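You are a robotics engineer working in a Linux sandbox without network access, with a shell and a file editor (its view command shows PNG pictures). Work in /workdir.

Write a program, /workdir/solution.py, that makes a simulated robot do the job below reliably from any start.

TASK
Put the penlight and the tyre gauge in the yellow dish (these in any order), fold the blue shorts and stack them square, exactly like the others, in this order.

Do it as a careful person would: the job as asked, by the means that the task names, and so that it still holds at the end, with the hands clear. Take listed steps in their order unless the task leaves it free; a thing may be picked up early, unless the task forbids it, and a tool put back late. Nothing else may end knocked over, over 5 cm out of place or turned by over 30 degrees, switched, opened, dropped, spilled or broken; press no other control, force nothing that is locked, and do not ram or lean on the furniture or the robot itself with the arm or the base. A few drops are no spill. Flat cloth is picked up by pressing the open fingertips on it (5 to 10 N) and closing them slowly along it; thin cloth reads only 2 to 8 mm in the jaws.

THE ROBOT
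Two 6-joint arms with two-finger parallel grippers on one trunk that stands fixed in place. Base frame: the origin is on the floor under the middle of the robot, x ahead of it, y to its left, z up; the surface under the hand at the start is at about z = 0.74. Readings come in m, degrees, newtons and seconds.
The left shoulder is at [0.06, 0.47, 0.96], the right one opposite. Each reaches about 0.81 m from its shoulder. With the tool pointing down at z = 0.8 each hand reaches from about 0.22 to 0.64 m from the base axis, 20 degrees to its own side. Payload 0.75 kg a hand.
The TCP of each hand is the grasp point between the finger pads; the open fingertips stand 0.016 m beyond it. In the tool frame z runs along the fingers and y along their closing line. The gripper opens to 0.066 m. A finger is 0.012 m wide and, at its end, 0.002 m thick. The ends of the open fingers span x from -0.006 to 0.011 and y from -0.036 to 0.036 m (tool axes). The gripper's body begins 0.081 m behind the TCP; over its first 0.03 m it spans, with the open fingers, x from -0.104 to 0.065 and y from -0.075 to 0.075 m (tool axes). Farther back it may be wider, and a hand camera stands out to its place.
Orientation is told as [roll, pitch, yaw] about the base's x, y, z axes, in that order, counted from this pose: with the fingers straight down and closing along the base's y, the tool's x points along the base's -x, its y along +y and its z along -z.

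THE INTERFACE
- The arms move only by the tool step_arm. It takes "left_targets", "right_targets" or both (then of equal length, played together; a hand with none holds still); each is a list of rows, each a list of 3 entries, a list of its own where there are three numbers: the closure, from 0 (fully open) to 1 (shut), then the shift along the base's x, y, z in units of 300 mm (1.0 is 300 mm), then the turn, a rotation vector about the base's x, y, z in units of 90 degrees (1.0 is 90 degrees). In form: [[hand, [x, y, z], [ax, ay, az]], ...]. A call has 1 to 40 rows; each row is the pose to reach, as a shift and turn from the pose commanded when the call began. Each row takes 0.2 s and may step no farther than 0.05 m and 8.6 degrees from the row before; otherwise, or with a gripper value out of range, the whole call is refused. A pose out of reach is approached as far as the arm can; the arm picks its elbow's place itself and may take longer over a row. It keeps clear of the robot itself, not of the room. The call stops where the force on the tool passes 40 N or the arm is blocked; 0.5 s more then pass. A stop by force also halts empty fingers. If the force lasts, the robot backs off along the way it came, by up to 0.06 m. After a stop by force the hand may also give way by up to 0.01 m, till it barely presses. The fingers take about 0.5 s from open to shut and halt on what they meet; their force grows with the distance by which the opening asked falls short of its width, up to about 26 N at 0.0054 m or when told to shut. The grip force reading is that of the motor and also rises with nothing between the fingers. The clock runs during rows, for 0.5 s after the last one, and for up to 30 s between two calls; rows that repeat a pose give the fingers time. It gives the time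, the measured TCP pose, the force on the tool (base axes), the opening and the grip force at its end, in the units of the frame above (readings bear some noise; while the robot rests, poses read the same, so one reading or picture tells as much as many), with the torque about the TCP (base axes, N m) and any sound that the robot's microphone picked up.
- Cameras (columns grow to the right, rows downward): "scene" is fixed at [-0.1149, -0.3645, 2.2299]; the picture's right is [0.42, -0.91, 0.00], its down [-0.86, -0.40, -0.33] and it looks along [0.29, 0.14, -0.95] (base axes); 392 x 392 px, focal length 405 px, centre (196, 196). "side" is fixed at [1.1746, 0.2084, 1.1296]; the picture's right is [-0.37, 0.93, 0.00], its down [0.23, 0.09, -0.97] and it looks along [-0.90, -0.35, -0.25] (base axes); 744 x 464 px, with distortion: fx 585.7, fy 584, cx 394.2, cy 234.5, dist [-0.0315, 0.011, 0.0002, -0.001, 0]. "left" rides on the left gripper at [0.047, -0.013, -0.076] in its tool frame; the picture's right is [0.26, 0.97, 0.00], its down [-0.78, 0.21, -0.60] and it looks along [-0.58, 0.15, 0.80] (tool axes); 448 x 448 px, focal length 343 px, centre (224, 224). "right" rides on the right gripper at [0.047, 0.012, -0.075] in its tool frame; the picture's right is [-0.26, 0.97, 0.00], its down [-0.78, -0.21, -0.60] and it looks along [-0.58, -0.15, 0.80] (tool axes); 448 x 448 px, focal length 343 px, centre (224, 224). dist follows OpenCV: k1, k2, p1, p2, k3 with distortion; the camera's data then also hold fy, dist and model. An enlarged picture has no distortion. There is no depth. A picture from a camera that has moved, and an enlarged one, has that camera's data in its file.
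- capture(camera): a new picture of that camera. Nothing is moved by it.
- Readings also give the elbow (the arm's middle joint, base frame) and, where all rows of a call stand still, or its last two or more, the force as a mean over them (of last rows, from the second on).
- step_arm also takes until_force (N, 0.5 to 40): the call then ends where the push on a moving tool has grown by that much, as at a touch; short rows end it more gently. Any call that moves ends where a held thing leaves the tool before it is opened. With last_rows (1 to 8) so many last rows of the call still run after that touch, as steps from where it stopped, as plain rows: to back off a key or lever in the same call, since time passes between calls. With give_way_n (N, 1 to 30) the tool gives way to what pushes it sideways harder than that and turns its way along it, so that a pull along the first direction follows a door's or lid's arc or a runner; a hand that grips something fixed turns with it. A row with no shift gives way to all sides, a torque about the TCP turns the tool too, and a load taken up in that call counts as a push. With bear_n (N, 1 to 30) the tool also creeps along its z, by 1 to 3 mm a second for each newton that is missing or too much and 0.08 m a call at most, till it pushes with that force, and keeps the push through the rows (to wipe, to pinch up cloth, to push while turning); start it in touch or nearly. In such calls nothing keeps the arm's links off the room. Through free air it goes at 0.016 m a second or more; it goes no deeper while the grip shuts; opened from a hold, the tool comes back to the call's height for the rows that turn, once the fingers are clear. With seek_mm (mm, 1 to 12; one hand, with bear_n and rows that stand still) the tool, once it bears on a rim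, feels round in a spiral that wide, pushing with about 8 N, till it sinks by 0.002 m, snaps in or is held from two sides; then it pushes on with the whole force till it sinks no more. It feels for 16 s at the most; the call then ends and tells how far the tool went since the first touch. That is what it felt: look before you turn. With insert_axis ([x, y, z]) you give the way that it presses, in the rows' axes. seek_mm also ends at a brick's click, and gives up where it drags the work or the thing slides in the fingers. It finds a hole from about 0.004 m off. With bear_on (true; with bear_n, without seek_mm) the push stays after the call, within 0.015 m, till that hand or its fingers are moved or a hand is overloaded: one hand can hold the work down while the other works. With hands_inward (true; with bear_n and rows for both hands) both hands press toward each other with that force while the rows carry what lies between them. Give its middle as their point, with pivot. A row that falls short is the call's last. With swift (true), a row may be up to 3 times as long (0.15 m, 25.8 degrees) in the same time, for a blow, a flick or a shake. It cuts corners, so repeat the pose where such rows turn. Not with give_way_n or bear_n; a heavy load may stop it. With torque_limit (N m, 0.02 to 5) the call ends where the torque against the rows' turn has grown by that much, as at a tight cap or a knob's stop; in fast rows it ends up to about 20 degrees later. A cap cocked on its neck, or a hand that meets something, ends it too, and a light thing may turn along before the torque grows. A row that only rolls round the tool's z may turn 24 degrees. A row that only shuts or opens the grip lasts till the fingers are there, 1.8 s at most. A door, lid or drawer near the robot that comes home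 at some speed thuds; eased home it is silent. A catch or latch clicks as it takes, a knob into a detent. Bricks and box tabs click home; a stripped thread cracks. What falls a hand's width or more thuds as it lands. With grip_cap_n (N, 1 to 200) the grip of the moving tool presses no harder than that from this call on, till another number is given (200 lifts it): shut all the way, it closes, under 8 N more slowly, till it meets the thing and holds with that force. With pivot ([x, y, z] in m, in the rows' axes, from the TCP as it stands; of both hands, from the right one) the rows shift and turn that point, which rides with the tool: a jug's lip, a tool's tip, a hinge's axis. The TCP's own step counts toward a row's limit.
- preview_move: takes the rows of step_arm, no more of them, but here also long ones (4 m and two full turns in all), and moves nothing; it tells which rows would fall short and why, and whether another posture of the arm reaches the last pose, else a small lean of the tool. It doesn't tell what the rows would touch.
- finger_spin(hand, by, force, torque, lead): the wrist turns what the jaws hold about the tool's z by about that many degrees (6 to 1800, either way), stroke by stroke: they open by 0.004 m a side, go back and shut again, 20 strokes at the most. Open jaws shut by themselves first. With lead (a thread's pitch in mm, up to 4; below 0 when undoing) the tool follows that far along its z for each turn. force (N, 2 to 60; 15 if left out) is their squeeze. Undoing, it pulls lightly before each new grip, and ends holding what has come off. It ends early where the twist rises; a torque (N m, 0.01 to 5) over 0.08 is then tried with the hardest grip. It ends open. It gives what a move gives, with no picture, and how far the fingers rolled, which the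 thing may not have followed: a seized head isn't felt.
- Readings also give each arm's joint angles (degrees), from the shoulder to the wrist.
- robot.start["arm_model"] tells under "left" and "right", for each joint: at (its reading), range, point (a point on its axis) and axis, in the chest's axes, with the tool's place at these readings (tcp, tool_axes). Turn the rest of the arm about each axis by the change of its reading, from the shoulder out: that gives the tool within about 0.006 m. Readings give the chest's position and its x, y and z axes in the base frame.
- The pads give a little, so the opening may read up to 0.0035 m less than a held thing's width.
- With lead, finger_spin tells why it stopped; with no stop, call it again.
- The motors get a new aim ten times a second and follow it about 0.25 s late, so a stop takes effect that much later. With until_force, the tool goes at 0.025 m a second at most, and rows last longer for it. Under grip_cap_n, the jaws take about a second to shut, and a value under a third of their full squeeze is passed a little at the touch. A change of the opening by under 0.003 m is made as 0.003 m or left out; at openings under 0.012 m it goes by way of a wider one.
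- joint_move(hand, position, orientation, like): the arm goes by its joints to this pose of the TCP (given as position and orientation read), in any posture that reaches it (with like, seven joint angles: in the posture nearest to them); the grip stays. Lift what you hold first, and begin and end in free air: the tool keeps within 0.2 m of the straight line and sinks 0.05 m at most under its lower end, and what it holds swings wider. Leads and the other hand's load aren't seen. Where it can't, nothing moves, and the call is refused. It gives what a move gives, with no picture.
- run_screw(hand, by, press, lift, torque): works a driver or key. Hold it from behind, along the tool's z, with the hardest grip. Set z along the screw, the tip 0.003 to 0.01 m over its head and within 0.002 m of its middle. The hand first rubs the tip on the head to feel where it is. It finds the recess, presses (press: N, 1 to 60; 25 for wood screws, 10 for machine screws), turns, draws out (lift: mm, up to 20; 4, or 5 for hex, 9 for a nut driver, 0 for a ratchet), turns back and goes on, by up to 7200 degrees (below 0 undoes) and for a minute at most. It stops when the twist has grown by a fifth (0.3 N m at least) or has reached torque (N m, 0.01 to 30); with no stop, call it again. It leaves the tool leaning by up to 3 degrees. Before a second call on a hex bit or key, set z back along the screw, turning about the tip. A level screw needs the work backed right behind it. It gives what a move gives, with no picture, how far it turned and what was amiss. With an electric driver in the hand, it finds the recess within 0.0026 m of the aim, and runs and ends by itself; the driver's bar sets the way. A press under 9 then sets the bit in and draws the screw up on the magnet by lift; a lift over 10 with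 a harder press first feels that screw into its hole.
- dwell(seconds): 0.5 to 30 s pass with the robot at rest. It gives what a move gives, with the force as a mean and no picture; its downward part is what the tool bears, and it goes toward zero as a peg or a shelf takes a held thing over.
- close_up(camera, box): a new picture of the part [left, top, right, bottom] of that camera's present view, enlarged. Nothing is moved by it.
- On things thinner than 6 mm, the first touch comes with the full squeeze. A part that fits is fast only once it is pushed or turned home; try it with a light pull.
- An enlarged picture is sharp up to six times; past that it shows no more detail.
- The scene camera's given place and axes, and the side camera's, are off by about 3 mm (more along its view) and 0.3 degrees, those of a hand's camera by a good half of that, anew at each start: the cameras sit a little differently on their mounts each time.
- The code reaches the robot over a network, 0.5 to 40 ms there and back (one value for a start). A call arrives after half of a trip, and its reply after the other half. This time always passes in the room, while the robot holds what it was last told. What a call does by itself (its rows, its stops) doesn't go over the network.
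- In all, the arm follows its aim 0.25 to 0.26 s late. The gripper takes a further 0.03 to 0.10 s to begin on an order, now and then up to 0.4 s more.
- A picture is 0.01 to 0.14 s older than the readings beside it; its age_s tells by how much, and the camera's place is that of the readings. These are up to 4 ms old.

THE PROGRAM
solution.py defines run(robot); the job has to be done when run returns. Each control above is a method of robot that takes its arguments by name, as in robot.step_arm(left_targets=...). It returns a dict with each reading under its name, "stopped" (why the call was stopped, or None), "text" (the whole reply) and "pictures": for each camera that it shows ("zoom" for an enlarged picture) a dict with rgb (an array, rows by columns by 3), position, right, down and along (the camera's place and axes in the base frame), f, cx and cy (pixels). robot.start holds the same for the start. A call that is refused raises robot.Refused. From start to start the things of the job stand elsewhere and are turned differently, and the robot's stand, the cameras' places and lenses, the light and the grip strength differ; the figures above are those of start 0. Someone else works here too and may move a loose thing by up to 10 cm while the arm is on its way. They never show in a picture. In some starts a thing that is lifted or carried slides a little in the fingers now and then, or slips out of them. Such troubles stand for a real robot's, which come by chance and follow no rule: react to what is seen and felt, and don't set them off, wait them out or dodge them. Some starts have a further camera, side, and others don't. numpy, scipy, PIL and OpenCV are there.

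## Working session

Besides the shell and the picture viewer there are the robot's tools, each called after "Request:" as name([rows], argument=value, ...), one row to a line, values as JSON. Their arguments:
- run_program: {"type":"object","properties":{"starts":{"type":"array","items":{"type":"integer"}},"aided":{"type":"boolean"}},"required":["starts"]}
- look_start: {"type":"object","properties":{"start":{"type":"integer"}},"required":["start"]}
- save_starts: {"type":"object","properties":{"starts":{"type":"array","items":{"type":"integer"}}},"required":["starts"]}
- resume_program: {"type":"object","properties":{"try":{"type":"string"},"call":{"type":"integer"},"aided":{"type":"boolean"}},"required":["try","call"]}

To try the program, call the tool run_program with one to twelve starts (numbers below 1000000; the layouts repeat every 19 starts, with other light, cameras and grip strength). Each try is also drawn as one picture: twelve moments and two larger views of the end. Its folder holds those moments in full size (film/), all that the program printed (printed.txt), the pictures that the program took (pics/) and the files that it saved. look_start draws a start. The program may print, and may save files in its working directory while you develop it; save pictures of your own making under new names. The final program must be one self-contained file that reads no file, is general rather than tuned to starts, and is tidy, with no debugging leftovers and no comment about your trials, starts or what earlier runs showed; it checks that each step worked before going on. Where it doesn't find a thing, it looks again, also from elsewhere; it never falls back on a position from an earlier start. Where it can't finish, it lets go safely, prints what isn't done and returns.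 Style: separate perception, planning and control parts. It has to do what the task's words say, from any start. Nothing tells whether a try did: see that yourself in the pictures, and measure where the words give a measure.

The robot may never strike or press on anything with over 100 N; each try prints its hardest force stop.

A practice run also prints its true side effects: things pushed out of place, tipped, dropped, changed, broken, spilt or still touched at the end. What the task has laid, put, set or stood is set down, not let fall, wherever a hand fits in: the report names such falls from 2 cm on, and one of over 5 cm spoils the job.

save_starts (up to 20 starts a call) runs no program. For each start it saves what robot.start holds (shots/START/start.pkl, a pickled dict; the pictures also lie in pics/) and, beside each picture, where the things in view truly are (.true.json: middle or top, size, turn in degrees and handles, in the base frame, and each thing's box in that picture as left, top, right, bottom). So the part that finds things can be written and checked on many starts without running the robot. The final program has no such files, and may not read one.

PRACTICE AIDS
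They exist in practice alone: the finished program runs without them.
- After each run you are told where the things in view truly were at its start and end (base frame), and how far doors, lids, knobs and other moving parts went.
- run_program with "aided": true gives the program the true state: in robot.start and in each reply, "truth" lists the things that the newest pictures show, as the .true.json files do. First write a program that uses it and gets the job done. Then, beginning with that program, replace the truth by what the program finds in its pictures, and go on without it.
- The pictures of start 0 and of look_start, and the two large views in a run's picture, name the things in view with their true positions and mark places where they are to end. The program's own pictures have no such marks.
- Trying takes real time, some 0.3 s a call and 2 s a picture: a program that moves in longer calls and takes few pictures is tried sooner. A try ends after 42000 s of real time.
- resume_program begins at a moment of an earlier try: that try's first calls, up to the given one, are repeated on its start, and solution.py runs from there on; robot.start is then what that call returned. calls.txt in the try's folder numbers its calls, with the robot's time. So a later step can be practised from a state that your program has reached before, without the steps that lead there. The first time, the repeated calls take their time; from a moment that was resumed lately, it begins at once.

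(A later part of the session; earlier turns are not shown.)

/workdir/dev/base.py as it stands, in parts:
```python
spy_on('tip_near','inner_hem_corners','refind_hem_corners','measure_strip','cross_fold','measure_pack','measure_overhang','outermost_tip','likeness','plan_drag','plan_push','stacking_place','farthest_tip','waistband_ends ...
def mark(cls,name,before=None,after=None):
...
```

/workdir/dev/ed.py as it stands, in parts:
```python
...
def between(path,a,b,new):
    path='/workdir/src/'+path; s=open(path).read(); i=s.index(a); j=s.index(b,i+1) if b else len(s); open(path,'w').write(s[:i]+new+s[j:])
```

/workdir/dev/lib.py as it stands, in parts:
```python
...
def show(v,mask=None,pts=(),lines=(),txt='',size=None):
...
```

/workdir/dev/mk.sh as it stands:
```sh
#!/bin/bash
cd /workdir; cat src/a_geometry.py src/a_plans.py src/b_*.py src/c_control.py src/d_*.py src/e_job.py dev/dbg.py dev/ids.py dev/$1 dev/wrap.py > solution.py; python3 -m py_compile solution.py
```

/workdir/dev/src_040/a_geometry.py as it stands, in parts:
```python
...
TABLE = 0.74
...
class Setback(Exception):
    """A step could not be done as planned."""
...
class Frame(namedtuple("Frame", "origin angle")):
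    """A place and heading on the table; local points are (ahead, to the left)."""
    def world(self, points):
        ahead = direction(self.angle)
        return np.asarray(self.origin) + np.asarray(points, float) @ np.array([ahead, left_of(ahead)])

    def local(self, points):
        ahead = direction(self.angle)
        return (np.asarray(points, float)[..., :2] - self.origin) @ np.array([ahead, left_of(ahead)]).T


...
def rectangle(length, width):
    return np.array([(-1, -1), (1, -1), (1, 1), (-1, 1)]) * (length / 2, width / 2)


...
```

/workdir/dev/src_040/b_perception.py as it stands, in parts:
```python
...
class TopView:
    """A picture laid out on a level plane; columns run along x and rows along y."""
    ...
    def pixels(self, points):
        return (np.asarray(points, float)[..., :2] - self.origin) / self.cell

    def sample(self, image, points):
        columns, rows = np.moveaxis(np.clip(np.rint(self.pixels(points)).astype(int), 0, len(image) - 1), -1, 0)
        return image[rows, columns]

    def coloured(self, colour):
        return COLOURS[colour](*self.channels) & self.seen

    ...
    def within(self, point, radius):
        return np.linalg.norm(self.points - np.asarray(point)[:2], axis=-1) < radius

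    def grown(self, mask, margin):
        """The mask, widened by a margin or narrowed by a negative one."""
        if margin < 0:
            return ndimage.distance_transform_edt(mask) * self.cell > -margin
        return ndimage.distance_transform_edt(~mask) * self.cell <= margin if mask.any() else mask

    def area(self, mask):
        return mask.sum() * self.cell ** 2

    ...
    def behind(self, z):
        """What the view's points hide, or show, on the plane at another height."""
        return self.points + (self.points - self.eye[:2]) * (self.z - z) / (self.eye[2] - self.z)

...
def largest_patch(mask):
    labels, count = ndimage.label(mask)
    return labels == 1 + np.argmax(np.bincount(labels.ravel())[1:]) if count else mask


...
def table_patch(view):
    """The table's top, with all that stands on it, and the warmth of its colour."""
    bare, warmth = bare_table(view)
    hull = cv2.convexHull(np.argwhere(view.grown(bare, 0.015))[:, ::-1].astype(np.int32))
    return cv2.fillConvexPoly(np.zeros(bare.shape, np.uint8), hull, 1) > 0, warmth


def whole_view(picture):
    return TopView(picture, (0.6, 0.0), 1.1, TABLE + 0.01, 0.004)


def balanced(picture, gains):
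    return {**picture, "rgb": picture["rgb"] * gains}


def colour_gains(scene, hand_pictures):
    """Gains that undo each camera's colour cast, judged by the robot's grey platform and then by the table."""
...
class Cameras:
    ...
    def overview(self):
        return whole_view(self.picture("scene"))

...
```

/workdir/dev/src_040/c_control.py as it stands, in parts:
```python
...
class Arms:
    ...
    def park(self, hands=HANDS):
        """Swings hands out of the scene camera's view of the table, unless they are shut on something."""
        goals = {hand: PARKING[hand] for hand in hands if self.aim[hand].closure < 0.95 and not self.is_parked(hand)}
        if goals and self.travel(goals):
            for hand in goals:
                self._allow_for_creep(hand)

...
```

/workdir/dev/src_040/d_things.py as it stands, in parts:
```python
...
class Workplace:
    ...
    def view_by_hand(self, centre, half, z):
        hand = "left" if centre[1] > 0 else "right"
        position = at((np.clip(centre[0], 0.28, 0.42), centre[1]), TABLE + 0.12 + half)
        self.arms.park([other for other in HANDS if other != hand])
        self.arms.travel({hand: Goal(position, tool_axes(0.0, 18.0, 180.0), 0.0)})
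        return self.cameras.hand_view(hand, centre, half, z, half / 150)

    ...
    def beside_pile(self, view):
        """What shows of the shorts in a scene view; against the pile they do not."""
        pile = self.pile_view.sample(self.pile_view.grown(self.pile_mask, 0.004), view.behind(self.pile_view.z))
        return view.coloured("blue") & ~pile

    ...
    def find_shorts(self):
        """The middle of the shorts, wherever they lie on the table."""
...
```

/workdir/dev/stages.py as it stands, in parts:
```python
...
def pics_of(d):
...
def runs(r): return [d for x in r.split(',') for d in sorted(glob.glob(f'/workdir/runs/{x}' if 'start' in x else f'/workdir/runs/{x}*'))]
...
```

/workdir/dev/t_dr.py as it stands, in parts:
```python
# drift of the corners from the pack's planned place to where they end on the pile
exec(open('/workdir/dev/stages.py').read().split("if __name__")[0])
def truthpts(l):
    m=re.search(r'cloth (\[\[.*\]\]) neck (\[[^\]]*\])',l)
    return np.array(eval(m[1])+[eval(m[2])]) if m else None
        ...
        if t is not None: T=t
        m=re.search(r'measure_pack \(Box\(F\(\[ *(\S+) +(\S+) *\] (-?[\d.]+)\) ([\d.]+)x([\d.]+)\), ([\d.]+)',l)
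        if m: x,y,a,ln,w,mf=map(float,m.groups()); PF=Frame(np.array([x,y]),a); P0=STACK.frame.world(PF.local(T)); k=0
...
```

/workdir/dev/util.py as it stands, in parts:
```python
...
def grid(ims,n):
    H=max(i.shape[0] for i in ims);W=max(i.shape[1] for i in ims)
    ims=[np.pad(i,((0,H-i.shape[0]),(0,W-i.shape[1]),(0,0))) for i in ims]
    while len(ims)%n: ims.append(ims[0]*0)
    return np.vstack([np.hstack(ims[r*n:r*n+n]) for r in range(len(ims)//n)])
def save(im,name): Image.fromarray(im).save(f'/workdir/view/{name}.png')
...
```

```bash
cd /workdir && python3 dev/t_dr.py '03[789],040' 2>&1 | tail -40; sed -n 1,60p dev/stages.py
```

```text
037 228 0 px0.26 0.261x0.307 sl0.09 waist 267 -> 271 dCD [ 0 -6] dN [ 4 -4] dAB [  0 -19] holds [  46  -26   31 -237] oh [-1 11 -3  5]
037 238 0 px0.26 0.264x0.303 sl0.09 waist 270 -> 265 dCD [ -1 -10] dN [ 4 -1] dAB [-13 -40] holds [  46  -39   33 -239] oh [ 5 20  2  1]
037 242 0 px0.26 0.285x0.311 sl0.05 waist 273 -> 271 dCD [ -9 -10] dN [ 1 -8] dAB [-15  -9] holds [  27   -4   25 -238] oh [12 -1  2  4]
037 243 0 px0.27 0.274x0.307 sl0.09 waist 280 -> 275 dCD [ -7 -12] dN [ 4 -7] dAB [18 -7] holds [  43  -23   40 -224] oh [ 1 -5 -2  2]
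037 245 0 px0.25 0.272x0.307 sl0.01 waist 284 -> 285 dCD [-1  1] dN [4 1] dAB [-1  6] holds [  34   -8   31 -234] oh [ 5 -9  3 10]
037 246 0 px0.26 0.274x0.315 sl0.09 waist 273 -> 265 dCD [-7 -6] dN [-6 -4] dAB [ -5 -22] holds [  69  -20   32 -270] oh [ 2 12 -7  3]
038 248 0 px0.25 0.270x0.309 sl0.00 waist 265 -> 259 dCD [ 1 -2] dN [19  0] dAB [23 28] holds [  22   -9   33 -245] oh [-1 -5 -4 24]
038 248 1 px0.25 0.270x0.309 sl0.00 waist 265 -> 246 dCD [-17 -26] dN [  7 -32] dAB [13 18] holds [  20  -22   36 -251] oh [ 6  4 -8 15]
038 254 0 px0.27 0.293x0.304 sl0.09 waist 289 -> 292 dCD [ -9 -27] dN [  3 -28] dAB [ -7 -14] holds [  35  -11   23 -218] oh [25  5 11  0]
038 256 0 px0.25 0.281x0.306 sl0.04 waist 275 -> 269 dCD [-10  -9] dN [  1 -11] dAB [-6  1] holds [  25  -12   32 -232] oh [  8 -10  -8   2]
038 259 0 px0.26 0.266x0.297 sl0.09 waist 272 -> 269 dCD [-21 -31] dN [  1 -28] dAB [-16 -13] holds [  25  -27   33 -231] oh [22  3 -1  0]
038 263 0 px0.26 0.275x0.316 sl0.09 waist 278 -> 274 dCD [ -3 -15] dN [  3 -12] dAB [-4 -6] holds [  36  -24   32 -243] oh [ 8  7 -3  0]
038 265 0 px0.26 0.270x0.324 sl0.09 waist 278 -> 270 dCD [ -7 -11] dN [  8 -10] dAB [ -8 -11] holds [  38  -33   33 -257] oh [-2  4 -5  3]
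039 266 0 px0.25 0.270x0.304 sl0.08 waist 275 -> 280 dCD [ 0 -3] dN [ 13 -14] dAB [-3 -6] holds [  36  -24   31 -256] oh [ 3 -8  2  0]
039 268 0 px0.31 0.278x0.300 sl0.05 waist 278 -> 268 dCD [ -4 -20] dN [ 22 -32] dAB [-32 -17] holds [  42  -17   34 -261] oh [22 -1  2  2]
039 268 1 px0.31 0.278x0.300 sl0.05 waist 278 -> 261 dCD [ -8 -38] dN [ 27 -47] dAB [  0 -12] holds [  50  -22   40 -255] oh [-1  7  5  0]
039 273 0 px0.27 0.264x0.294 sl0.09 waist 263 -> 267 dCD [ -1 -18] dN [  4 -15] dAB [-14 -38] holds [  30  -44   33 -254] oh [ 8 12  4  3]
039 273 1 px0.27 0.264x0.294 sl0.09 waist 263 -> 270 dCD [-10 -31] dN [  7 -33] dAB [ -6 -37] holds [  39  -42   35 -259] oh [ 5 14  4 -3]
039 273 2 px0.27 0.264x0.294 sl0.09 waist 263 -> 261 dCD [-17 -26] dN [ -2 -31] dAB [  2 -31] holds [  39  -36   35 -253] oh [ 1  6  4 -4]
039 280 0 px0.26 0.278x0.320 sl0.02 waist 286 -> 281 dCD [-4 -4] dN [-4 -2] dAB [-14 -14] holds [  36   -4   27 -248] oh [ 4 11  0  5]
039 281 0 px0.27 0.273x0.331 sl0.00 waist 278 -> 281 dCD [ 0 -5] dN [  0 -19] dAB [-31 -14] holds [  34    2   36 -247] oh [26 11  0 16]
039 281 1 px0.27 0.273x0.331 sl0.00 waist 278 -> 298 dCD [-4  2] dN [ -2 -50] dAB [100 131] holds [  49    0   53 -252] oh [ 1 -7 16 22]
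039 281 2 px0.27 0.273x0.331 sl0.00 waist 278 -> 287 dCD [-20 -16] dN [-14 -72] dAB [ 95 113] holds [  41  -14   43 -265] oh [ 6 -5  7 22]
039 284 0 px0.27 0.271x0.310 sl0.01 waist 268 -> 267 dCD [ -6 -15] dN [  0 -14] dAB [ -7 -21] holds [  51  -32   34 -271] oh [ 3 11  0  2]
040 248 0 px0.25 0.273x0.319 sl0.00 waist 266 -> 276 dCD [4 4] dN [ 0 -6] dAB [-10 -13] holds [  26  -19   41 -248] oh [-1 11  4  7]
040 252 0 px0.26 0.286x0.304 sl0.04 waist 280 -> 282 dCD [-12 -17] dN [  2 -17] dAB [-16 -29] holds [  44   -5   29 -239] oh [27 18  8  4]
040 252 1 px0.26 0.286x0.304 sl0.04 waist 280 -> 264 dCD [-16  15] dN [-17  16] dAB [39 10] holds [  58    5   41 -230] oh [ 0 -7 -1 15]
040 252 2 px0.26 0.286x0.304 sl0.04 waist 280 -> 250 dCD [-30   4] dN [-31   3] dAB [ 16 -28] holds [  57   -1   43 -244] oh [ 0 19 -1  3]
040 270 0 px0.27 0.258x0.305 sl0.08 waist 267 -> 278 dCD [ 3 -8] dN [ 11 -10] dAB [  6 -36] holds [  53  -35   35 -248] oh [21 14 -4  9]
040 270 1 px0.27 0.258x0.305 sl0.08 waist 267 -> 278 dCD [ -2 -18] dN [ 12 -18] dAB [  4 -42] holds [  64  -41   51 -249] oh [22 17 -3  9]
040 279 0 px0.31 0.261x0.333 sl0.06 waist 267 -> 270 dCD [  1 -17] dN [  7 -14] dAB [-15 -28] holds [  32  -47   43 -264] oh [ 1 31  4  2]
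040 280 0 px0.26 0.275x0.302 sl0.04 waist 284 -> 286 dCD [-4 -4] dN [ 1 -7] dAB [12  2] holds [  41   -5   24 -242] oh [-2 -8  6  2]
040 298 0 px0.30 0.258x0.308 sl0.07 waist 263 -> 262 dCD [ -8 -10] dN [ 0 -9] dAB [-16 -35] holds [  47  -34   38 -256] oh [ 1 26  2  2]
040 298 1 px0.30 0.258x0.308 sl0.07 waist 263 -> 243 dCD [-22   6] dN [-20  10] dAB [-16 -17] holds [  45  -27   39 -239] oh [2 7 2 5]
[ 0.262 -0.004 -0.01   0.003 -0.01  -0.008 -0.014 -0.   ] [0.018 0.005 0.008 0.006 0.009 0.013 0.015 0.005]
# stages.py RUN size stage... : top views of the scene zooms that belong to given stages, one row per start
exec(open('/workdir/dev/lib.py').read())
def pics_of(d):
    "(call number, camera, file) for each picture that the program took"
    L=open(d+'/log.txt').read().split('\n'); fs=[f for f in sorted(glob.glob(d+'/pics/*.png'),key=lambda f:int(os.path.basename(f).split('_')[0])) if not os.path.basename(f).startswith('000')]
    out=[]; stage='start'; last=''
    for i,l in enumerate(L):
        if l.startswith('STAGE'): stage=l.split()[1]
        m=re.match(r'#(\d+) (capture|close_up) (\w+)',l)
        if m: out.append(dict(n=int(m[1]),cam='zoom' if m[2]=='close_up' else m[3],stage=stage,file=fs[len(out)],after=last,next=L[i+1],line=l))
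        m=re.match(r'#\d+ \[[^\]]*\] (\S+)',l)
        if m: last=m[1]
    return out
def runs(r): return [d for x in r.split(',') for d in sorted(glob.glob(f'/workdir/runs/{x}' if 'start' in x else f'/workdir/runs/{x}*'))]
def zoom_view(p,half=None,z=TABLE+0.005,cell=0.002):
    c=p['position']+(lambda d:d*(z-p['position'][2])/d[2])(p['along']+(p['rgb'].shape[1]/2-p['cx'])/p['f']*p['right']+(p['rgb'].shape[0]/2-p['cy'])/p['f']*p['down'])
    return TopView(p,c[:2],half or 0.33,z,cell)
if __name__=='__main__':
    S=int(sys.argv[2]); ncol=int(sys.argv[3]); ims=[]
    for d in runs(sys.argv[1]):
        P=pics_of(d); row=[]
        for spec in sys.argv[4:]:
            st,cam,k=spec.split(':'); sel=[q for q in P if q['stage']==st and q['cam']==cam]
            try: q=sel[int(k)]
            except IndexError: row.append(np.zeros((S,S,3),np.uint8)); continue
            p=pic(q['file']); t=f"{d.split('start')[1]} {st} #{q['n']}"
            if cam=='zoom': row.append(show(zoom_view(p),txt=t,size=S))
            else:
                i=cv2.resize(p['rgb'],(S,S),interpolation=cv2.INTER_AREA); i=np.clip(i*(245/max(np.percentile(i,98),120)),0,255).astype(np.uint8); cv2.putText(i,t,(2,12),0,0.42,(255,0,0),1); row.append(i)
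        if any(r.any() for r in row): ims+=row
    save(grid(ims,ncol),'a')
```

```bash
cd /workdir && cat src/b_perception.py
```

```text
# ----------------------------------------------------------------------------
# Perception
# ----------------------------------------------------------------------------

Table = namedtuple("Table", "near left right front")
Look = namedtuple("Look", "colour height length width")

LOOKS = {
    "penlight": Look("red", 0.018, 0.066, 0.024),
    "tyre gauge": Look("green", 0.016, 0.069, 0.024),
    "dish": Look("yellow", 0.025, 0.150, 0.104),
}
TRAY_HEIGHT = 0.045
PLATFORM_TINT = unit((1.03, 1.0, 0.97))

COLOURS = {
    "blue": lambda red, green, blue: blue - red > 0.16 * (blue + 10),
    "red": lambda red, green, blue: red > 1.65 * np.maximum(green, blue) + 5,
    "green": lambda red, green, blue: green > 1.17 * np.maximum(red, blue) + 3,
    "yellow": lambda red, green, blue: (blue < 0.66 * np.minimum(red, green)) & (green > 0.6 * red) & (red > 80),
}
# Corners of a wedge that encloses a finger, from its inner face in the tool frame.
FINGER = np.array([(x, y, z) for z, xs, ys in ((0.017, (-0.007, 0.012), (-0.001, 0.004)),
                                               (-0.055, (-0.028, 0.028), (-0.001, 0.028))) for x in xs for y in ys])
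HELD_THING = np.array([(x, y, z) for x in (-0.05, 0.05) for y in (-0.015, 0.015) for z in (-0.006, 0.016)])


def project(picture, points):
    """Pixels (column, row) of points in the base frame, and their depths."""
    offset = np.asarray(points, float) - picture["position"]
    depth = offset @ picture["along"]
    scale = picture["f"] / np.maximum(depth, 1e-3)
    return np.stack([picture["cx"] + scale * (offset @ picture["right"]),
                     picture["cy"] + scale * (offset @ picture["down"])], -1), depth


def gripper_silhouette(picture, position, axes, opening, holding):
    """The pixels of a hand camera's picture that its own fingers cover, and the thing that they hold."""
    covered = np.zeros(picture["rgb"].shape[:2], np.uint8)
    for corners in [(FINGER + (0, opening / 2, 0)) * (1, side, 1) for side in (1, -1)] + [HELD_THING] * holding:
        pixels, _ = project(picture, position + corners @ axes.T)
        cv2.fillConvexPoly(covered, cv2.convexHull(pixels.astype(np.int32)), 1)
    return covered


class TopView:
    """A picture laid out on a level plane; columns run along x and rows along y."""

    def __init__(self, picture, centre, half, z=TABLE, cell=0.002, covered=None):
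        self.picture, self.cell, self.z = picture, cell, z
        self.eye = np.asarray(picture["position"])
        self.centre = np.asarray(centre, float)[:2]
        self.origin = self.centre - half
        steps = np.arange(int(2 * half / cell) + 1) * cell
        xs, ys = np.meshgrid(self.origin[0] + steps, self.origin[1] + steps)
        self.points = np.stack([xs, ys], -1)
        pixels, depth = project(picture, np.stack([xs, ys, np.full_like(xs, z)], -1))
        pixels = (pixels - 0.5).astype(np.float32)
        rows, columns = picture["rgb"].shape[:2]
        self.framed = (depth > 0.02) & (pixels >= 0).all(-1) & (pixels <= (columns - 1, rows - 1)).all(-1)
        self.seen = self.framed if covered is None else self.framed & (cv2.remap(covered, pixels, None, cv2.INTER_NEAREST) == 0)
        self.rgb = cv2.remap(picture["rgb"].astype(np.float32), pixels, None, cv2.INTER_LINEAR,
                             borderMode=cv2.BORDER_REPLICATE)
        self.channels = np.moveaxis(cv2.GaussianBlur(self.rgb, (0, 0), 0.8), -1, 0)

    def world(self, pixels):
        return self.origin + np.asarray(pixels, float) * self.cell

    def pixels(self, points):
        return (np.asarray(points, float)[..., :2] - self.origin) / self.cell

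    def sample(self, image, points):
        columns, rows = np.moveaxis(np.clip(np.rint(self.pixels(points)).astype(int), 0, len(image) - 1), -1, 0)
        return image[rows, columns]

    def coloured(self, colour):
        return COLOURS[colour](*self.channels) & self.seen

    def warmth(self):
        red, _, blue = self.channels
        return (red - blue) / (red + blue + 10)

    def within(self, point, radius):
        return np.linalg.norm(self.points - np.asarray(point)[:2], axis=-1) < radius

    def grown(self, mask, margin):
        """The mask, widened by a margin or narrowed by a negative one."""
        if margin < 0:
            return ndimage.distance_transform_edt(mask) * self.cell > -margin
        return ndimage.distance_transform_edt(~mask) * self.cell <= margin if mask.any() else mask

    def area(self, mask):
        return mask.sum() * self.cell ** 2

    def beneath(self, depth):
        """Where the points at this depth under the plane appear."""
        return self.points + (self.eye[:2] - self.points) * depth / (self.eye[2] - self.z + depth)

    def behind(self, z):
        """What the view's points hide, or show, on the plane at another height."""
        return self.points + (self.points - self.eye[:2]) * (self.z - z) / (self.eye[2] - self.z)

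    def top_face(self, mask, height):
        """The silhouette of an upright thing without the sides that the camera sees."""
        return mask & self.sample(mask | ~self.seen, self.beneath(height))

    def box(self, mask):
        """The smallest rectangle round a patch, headed along its length."""
        centre, sides, angle = cv2.minAreaRect(np.argwhere(mask)[:, ::-1].astype(np.float32))
        frame = Frame(self.world(centre), wrapped(angle + (90 if sides[1] > sides[0] else 0), 180))
        return Box(frame, (max(sides) + 1) * self.cell, (min(sides) + 1) * self.cell)


def largest_patch(mask):
    labels, count = ndimage.label(mask)
    return labels == 1 + np.argmax(np.bincount(labels.ravel())[1:]) if count else mask


def likeness(patch, other):
    return (patch & other).sum() / max((patch | other).sum(), 1)


def fit_outline(view, mask, corners, guesses, hidden=None):
    """The frame in which an outline best matches a patch, and the mean distance between their edges."""
    clear = view.grown(view.seen if hidden is None else view.seen & ~hidden, -3 * view.cell)
    edge = (mask ^ ndimage.binary_erosion(mask)) & clear
    if not edge.any():
        return guesses[0], np.inf
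    gaps = ndimage.distance_transform_edt(~edge) * view.cell * np.where(mask, -1, 1) - view.cell / 2
    outline = along_outline(corners)
    middle = outline.mean(axis=0)

    def misfit(pose, shown):
        points = Frame(pose[:2], pose[2] * 500).world(outline[shown] - middle)
        return ndimage.map_coordinates(gaps, view.pixels(points).T[::-1], order=1, mode="nearest")

    def refined(frame):
        for _ in range(3):
            shown = view.sample(clear, frame.world(outline))
            if shown.sum() < 10:
                return frame, np.inf
            guess = np.array([*frame.world(middle), frame.angle / 500])
            fit = optimize.least_squares(lambda pose: np.append(misfit(pose, shown), 0.3 * (pose - guess)), guess,
                                         loss="soft_l1", f_scale=0.003, x_scale=0.01, max_nfev=25)
            frame = Frame(Frame(fit.x[:2], fit.x[2] * 500).world(-middle), wrapped(fit.x[2] * 500))
        return frame, float(np.abs(fit.fun).mean())

    return min(map(refined, guesses), key=lambda result: result[1])


def usual_tint(view, mask):
    """The usual colour of a patch apart from its brightness, or white if too little of it shows."""
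    colours = view.rgb[mask & view.seen & (view.rgb.max(axis=-1) < 245)]
    return unit(np.median(colours, axis=0) if len(colours) > 200 else np.ones(3))


def bare_table(view):
    """What shows of the table's top, and the warmth of its colour."""
    warmth, brightness = view.warmth(), view.channels[0]
    ahead = view.seen & view.within((0.55, 0.0), 0.35) & (warmth > 0.04)
    usual = np.median(warmth[ahead])
    bare = view.seen & (np.abs(warmth - usual) < 0.5 * usual) & (brightness > 0.6 * np.median(brightness[ahead]))
    return largest_patch(view.grown(bare, -0.015)), usual


def table_patch(view):
    """The table's top, with all that stands on it, and the warmth of its colour."""
    bare, warmth = bare_table(view)
    hull = cv2.convexHull(np.argwhere(view.grown(bare, 0.015))[:, ::-1].astype(np.int32))
    return cv2.fillConvexPoly(np.zeros(bare.shape, np.uint8), hull, 1) > 0, warmth


def whole_view(picture):
    return TopView(picture, (0.6, 0.0), 1.1, TABLE + 0.01, 0.004)


def balanced(picture, gains):
    return {**picture, "rgb": picture["rgb"] * gains}


def colour_gains(scene, hand_pictures):
    """Gains that undo each camera's colour cast, judged by the robot's grey platform and then by the table."""
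    view = whole_view(scene)
    gains = {"scene": PLATFORM_TINT / usual_tint(view, (np.abs(view.points - (0.02, 0)) < (0.12, 0.35)).all(axis=-1))}
    view = whole_view(balanced(scene, gains["scene"]))
    bare = bare_table(view)[0]
    for hand, picture in hand_pictures.items():
        seen = whole_view(picture)
        lit = bare & (seen.rgb[..., 0] > 100) & (seen.rgb.max(axis=-1) < 245) & seen.seen
        gains[hand] = usual_tint(view, lit) / usual_tint(seen, lit)
    return gains


def find_thing(view, name, allowed=True):
    """The rectangle round a thing that is known by its colour, or None unless it shows as a whole."""
    look = LOOKS[name]
    mask = view.coloured(look.colour) & allowed
    mask = mask & largest_patch(view.grown(mask, 0.006))
    mask = view.top_face(ndimage.binary_fill_holes(mask), look.height if name == "dish" else 0.0)
    if mask.sum() < 3:
        return None
    box = view.box(mask)
    whole = 0.8 * look.length < box.length < 1.4 * look.length and look.width - 0.012 < box.width < look.width + 0.025
    return box if whole else None


def refind_dish(view, dish):
    """The dish's frame from the hand that holds a thing over it, or None if it has gone."""
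    hidden = view.coloured("red") | ndimage.binary_fill_holes(view.coloured("green"))
    shown = view.seen & ~view.grown(hidden, 0.002)
    yellow = COLOURS["yellow"](*view.channels) & view.framed
    evidence = np.where(yellow, 1.0, -1.0 * shown).astype(np.float32)
    pull = 0.002 * np.linalg.norm(view.points - dish.frame.origin, axis=-1) / view.cell ** 2
    scores = []
    for turn in np.arange(-15, 16, 3.0):
        local = Frame(view.centre, dish.frame.angle + turn).local(view.points)
        inside = (np.abs(local) < (dish.length / 2, dish.width / 2)).all(axis=-1).astype(np.float32)
        score = cv2.filter2D(evidence, -1, inside, borderType=cv2.BORDER_CONSTANT) - pull
        scores.append((score.max(), Frame(view.points.reshape(-1, 2)[np.argmax(score)], dish.frame.angle + turn)))
    score, frame = max(scores, key=lambda entry: entry[0])
    return frame if view.area(yellow) > 0.0006 and score > 0.5 * yellow.sum() - pull.max() / 2 else None


def find_tray(view, table_warmth, on_table, expected=None):
    """The rectangle of the tray's rim, or None."""
    grey = view.seen & on_table & (view.warmth() < 0.6 * table_warmth)
    core = largest_patch(view.grown(ndimage.binary_fill_holes(view.grown(grey, 0.004)), -0.03))
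    if not core.any():
        return None
    rim = view.top_face(view.grown(core, 0.026) | ~on_table, TRAY_HEIGHT) & view.grown(core, 0.03)
    box = view.box(rim)
    if expected:
        hidden = view.grown(~on_table, 0.01) | view.grown(view.coloured("blue"), 0.004)
        guesses = [expected.frame, Frame(box.frame.origin, expected.frame.angle)]
        box = expected._replace(frame=fit_outline(view, rim, rectangle(expected.length, expected.width), guesses, hidden)[0])
    return box if 0.15 < box.width < box.length < 0.4 else None


class Cameras:
    def __init__(self, robot, arms):
        self.robot, self.arms = robot, arms
        self.scene = robot.capture(camera="scene")["pictures"]["scene"]
        self.gains = colour_gains(self.scene, {hand: robot.start["pictures"][hand] for hand in HANDS})

    def picture(self, camera):
        return balanced(self.robot.capture(camera=camera)["pictures"][camera], self.gains[camera])

    def overview(self):
        return whole_view(self.picture("scene"))

    def top_view(self, centre, half, z=TABLE, cell=0.002):
        """The surroundings of a point, from an enlarged scene picture."""
        middle, depth = project(self.scene, at(centre, z))
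        size = np.array(self.scene["rgb"].shape[1::-1])
        reach = min(half * self.scene["f"] / depth, size.min() // 2)
        middle = np.clip(middle, reach, size - reach)
        box = [int(value) for value in (*(middle - reach), *(middle + reach))]
        picture = self.robot.close_up(camera="scene", box=box)["pictures"]["zoom"]
        return TopView(balanced(picture, self.gains["scene"]), centre, half, z, cell)

    def hand_view(self, hand, centre, half, z=TABLE, cell=0.001, holding=False):
        picture, arms = self.picture(hand), self.arms
        covered = gripper_silhouette(picture, arms.position(hand), arms.axes(hand), arms.opening(hand), holding)
        return TopView(picture, centre, half, z, cell, covered)

    def held_patch(self, hand, name):
        """Where a thing shows in the picture of the hand that holds it."""
        picture = cv2.GaussianBlur(self.picture(hand)["rgb"].astype(np.float32), (0, 0), 2)
        return largest_patch(COLOURS[LOOKS[name].colour](*np.moveaxis(picture, -1, 0)))
```

```bash
cd /workdir && cat > /tmp/e1.py <<'EOF'
exec(open('/workdir/dev/ed.py').read())
between('d_things.py','    def find_shorts(self):','class Tidier:','''    def find_shorts(self):
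        """The middle of the shorts, wherever they lie on the table; a hand looks into the tray if they show nowhere else."""
        self.arms.park()
        view = self.cameras.overview()
        cloth = largest_patch(view.grown(self.beside_pile(view) & self.top, -0.01))
        if view.area(cloth) < 0.004:
            view = self.view_by_hand(self.tray.frame.origin, 0.2, TABLE + 0.03)
            cloth = largest_patch(view.grown(view.coloured("blue") & view.within(view.centre, 0.2), -0.01))
        if view.area(cloth) < 0.004:
            raise Setback("the shorts are not to be seen")
        return view.points[cloth].mean(axis=0)


''')
EOF
cat dev/ed.py; python3 /tmp/e1.py; sed -n 108,135p src/d_things.py; grep -n "FOLDED\s*=\|HALVED\s*=\|PILE_MIDDLE\s*=" -A2 src/a_geometry.py
```

```text
def sub(path,a,b,cnt=1):
    path='/workdir/src/'+path; s=open(path).read(); assert a in s,(path,a[:60]); open(path,'w').write(s.replace(a,b) if cnt==0 else s.replace(a,b,cnt))
def between(path,a,b,new):
    path='/workdir/src/'+path; s=open(path).read(); i=s.index(a); j=s.index(b,i+1) if b else len(s); open(path,'w').write(s[:i]+new+s[j:])
        pile = self.pile_view.sample(self.pile_view.grown(self.pile_mask, 0.004), view.behind(self.pile_view.z))
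        return view.coloured("blue") & ~pile

    def look_at_shorts(self, centre, half=0.33, z=TABLE + 0.01, cell=0.002):
        self.arms.park()
        view = self.cameras.top_view(centre, half, z, cell)
        cloth = largest_patch(self.beside_pile(view) & view.grown(self.on_table(view), 0.01))
        if view.area(cloth) < 0.01:
            raise Setback("the shorts are not where they should be")
        return view, cloth

    def find_shorts(self):
        """The middle of the shorts, wherever they lie on the table; a hand looks into the tray if they show nowhere else."""
        self.arms.park()
        view = self.cameras.overview()
        cloth = largest_patch(view.grown(self.beside_pile(view) & self.top, -0.01))
        if view.area(cloth) < 0.004:
            view = self.view_by_hand(self.tray.frame.origin, 0.2, TABLE + 0.03)
            cloth = largest_patch(view.grown(view.coloured("blue") & view.within(view.centre, 0.2), -0.01))
        if view.area(cloth) < 0.004:
            raise Setback("the shorts are not to be seen")
        return view.points[cloth].mean(axis=0)


class Tidier:
    """Puts the small things in the dish and shifts the tray."""

    def __init__(self, workplace):
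28:FOLDED = np.array([(0, 0), (0.272, 0), (0.272, -0.19), (0.198, -0.21), (0.198, -0.30), (0.04, -0.285), (0, -0.267)])
29:PILE_MIDDLE = np.array([0.14, -0.142])
30-PILE_TOP = TABLE + 0.032
31-LENGTH = 0.455
--
33:HALVED = np.array([(0, 0), (0.465, 0), (0.47, 0.275), (0.36, 0.28), (0.16, 0.245), (0.05, 0.19), (0, 0.185)])
34-
35-
```

```bash
cd /workdir && cat > dev/t_wb.py <<'EOF'
# t_wb.py RUNS size ncol : waistband's shortfall at the pack's far edge
src=open('/workdir/dev/stages.py').read().split("if __name__")[0]; exec(src)
S=int(sys.argv[2]); ims=[]
for d in runs(sys.argv[1]):
    P=pics_of(d)
    if not any('measure_pack' in q['next'] for q in P): continue
    scene=pic(P[0]['file']); g=colour_gains(scene,{})['scene']; survey=whole_view(balanced(pic(P[1]['file']),g)); top,warm=table_patch(survey)
    on=lambda v:survey.sample(top,v.behind(survey.z))
    for q in P:
        if 'measure_pack' not in q['next']: continue
        m=re.search(r'F\(\[ *(\S+) +(\S+) *\] (-?[\d.]+)\) ([\d.]+)x([\d.]+)\), ([\d.]+)',q['next']); x,y,a,ln,w,mf=map(float,m.groups())
        if mf>0.0135 or not(0.25<ln<0.305 and 0.285<w<0.34): continue
        v=TopView(balanced(pic(q['file']),g),(x,y),0.2,TABLE+0.015,0.0015)
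        cloth=largest_patch(v.coloured('blue')&v.grown(on(v),0.01))
        F=Frame(np.array([x,y]),a)
        ahead,aside=F.local(v.points[cloth]).T
        s=[ln/2-ahead[np.abs(w/2-aside-i)<0.005].max(initial=0) for i in (0.04,0.155)]
        m=re.search(r'cloth (\[\[.*\]\]) neck (\[[^\]]*\])',q['line'])
        T=np.array(eval(m[1])+[eval(m[2])]); tl=ln/2-F.local(T)[2:,0]
        im=show(v,cloth,lines=[F.world(rectangle(ln,w))],txt=f"{d[-3:]}#{q['n']} {ln}x{w} {mf*1000:.0f} s{s[0]*1000:.0f},{s[1]*1000:.0f}",size=S); n=len(v.rgb)
        for p,name in zip(T,'ABCDN'):
            pp=tuple(int(round(S/n*(n-0.5-u))) for u in v.pixels(p)[::-1]); cv2.putText(im,name,(pp[0]-4,pp[1]+4),0,0.45,(255,255,255),1)
        print(d[-12:],q['n'],ln,w,mf,np.rint(1000*np.array(s)),np.rint(1000*tl))
        ims.append((max(s),im))
ims.sort(key=lambda e:-e[0])
save(grid([i for _,i in ims[:20]],int(sys.argv[3])),'a')
EOF
dev/mk.sh base.py; python3 dev/t_wb.py '03[89],040' 300 5
```

```text
038_start248 368 0.27 0.309 0.009 [25.  0.] [72.  9. 36.]
038_start251 279 0.252 0.325 0.012 [23. 13.] [10.  6. 36.]
038_start252 430 0.265 0.318 0.01 [ 6. 10.] [ 6. 12. 12.]
038_start254 329 0.293 0.304 0.007 [1. 3.] [25. -0. -4.]
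038_start256 287 0.281 0.306 0.007 [16. -0.] [ 4. 17. 11.]
038_start259 331 0.266 0.297 0.004 [4. 0.] [0. 0. 4.]
038_start263 270 0.275 0.316 0.009 [15.  1.] [38. -1. 14.]
038_start265 279 0.27 0.324 0.009 [22.  1.] [12. -4. 22.]
039_start266 515 0.27 0.304 0.006 [ 6. -0.] [17. -1.  7.]
039_start268 286 0.278 0.3 0.009 [20.  1.] [  0.  33. 104.]
039_start273 264 0.264 0.294 0.004 [3. 4.] [18. 10.  8.]
039_start279 368 0.266 0.324 0.013 [30. 29.] [43.  0. 59.]
039_start279 592 0.26 0.317 0.013 [22. 38.] [42.  8. 41.]
039_start280 588 0.278 0.32 0.009 [17.  1.] [20. -8.  8.]
039_start281 460 0.273 0.331 0.011 [6. 3.] [ 9. -2.  1.]
039_start284 271 0.271 0.31 0.011 [4. 5.] [13. 12.  7.]
039_start287 286 0.287 0.289 0.009 [15.  2.] [18. -1. 16.]
039_start293 584 0.27 0.293 0.008 [15. 31.] [46.  2. 22.]
039_start293 921 0.258 0.29 0.011 [19. 35.] [44. -0. 27.]
040_start248 403 0.273 0.319 0.008 [3. 4.] [17. 10. 10.]
040_start252 275 0.286 0.304 0.007 [0. 0.] [12. 18.  2.]
040_start255 284 0.251 0.302 0.006 [16.  3.] [ 2.  9. 17.]
040_start255 501 0.259 0.307 0.009 [18. 47.] [ 0. 59. 31.]
040_start270 449 0.258 0.305 0.005 [2. 0.] [12.  1.  2.]
040_start279 464 0.261 0.333 0.006 [20.  0.] [ 3. 13. 34.]
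040_start280 253 0.275 0.302 0.004 [8. 0.] [ 3. -7. -2.]
040_start298 264 0.258 0.308 0.005 [5. 5.] [24.  8.  5.]
```

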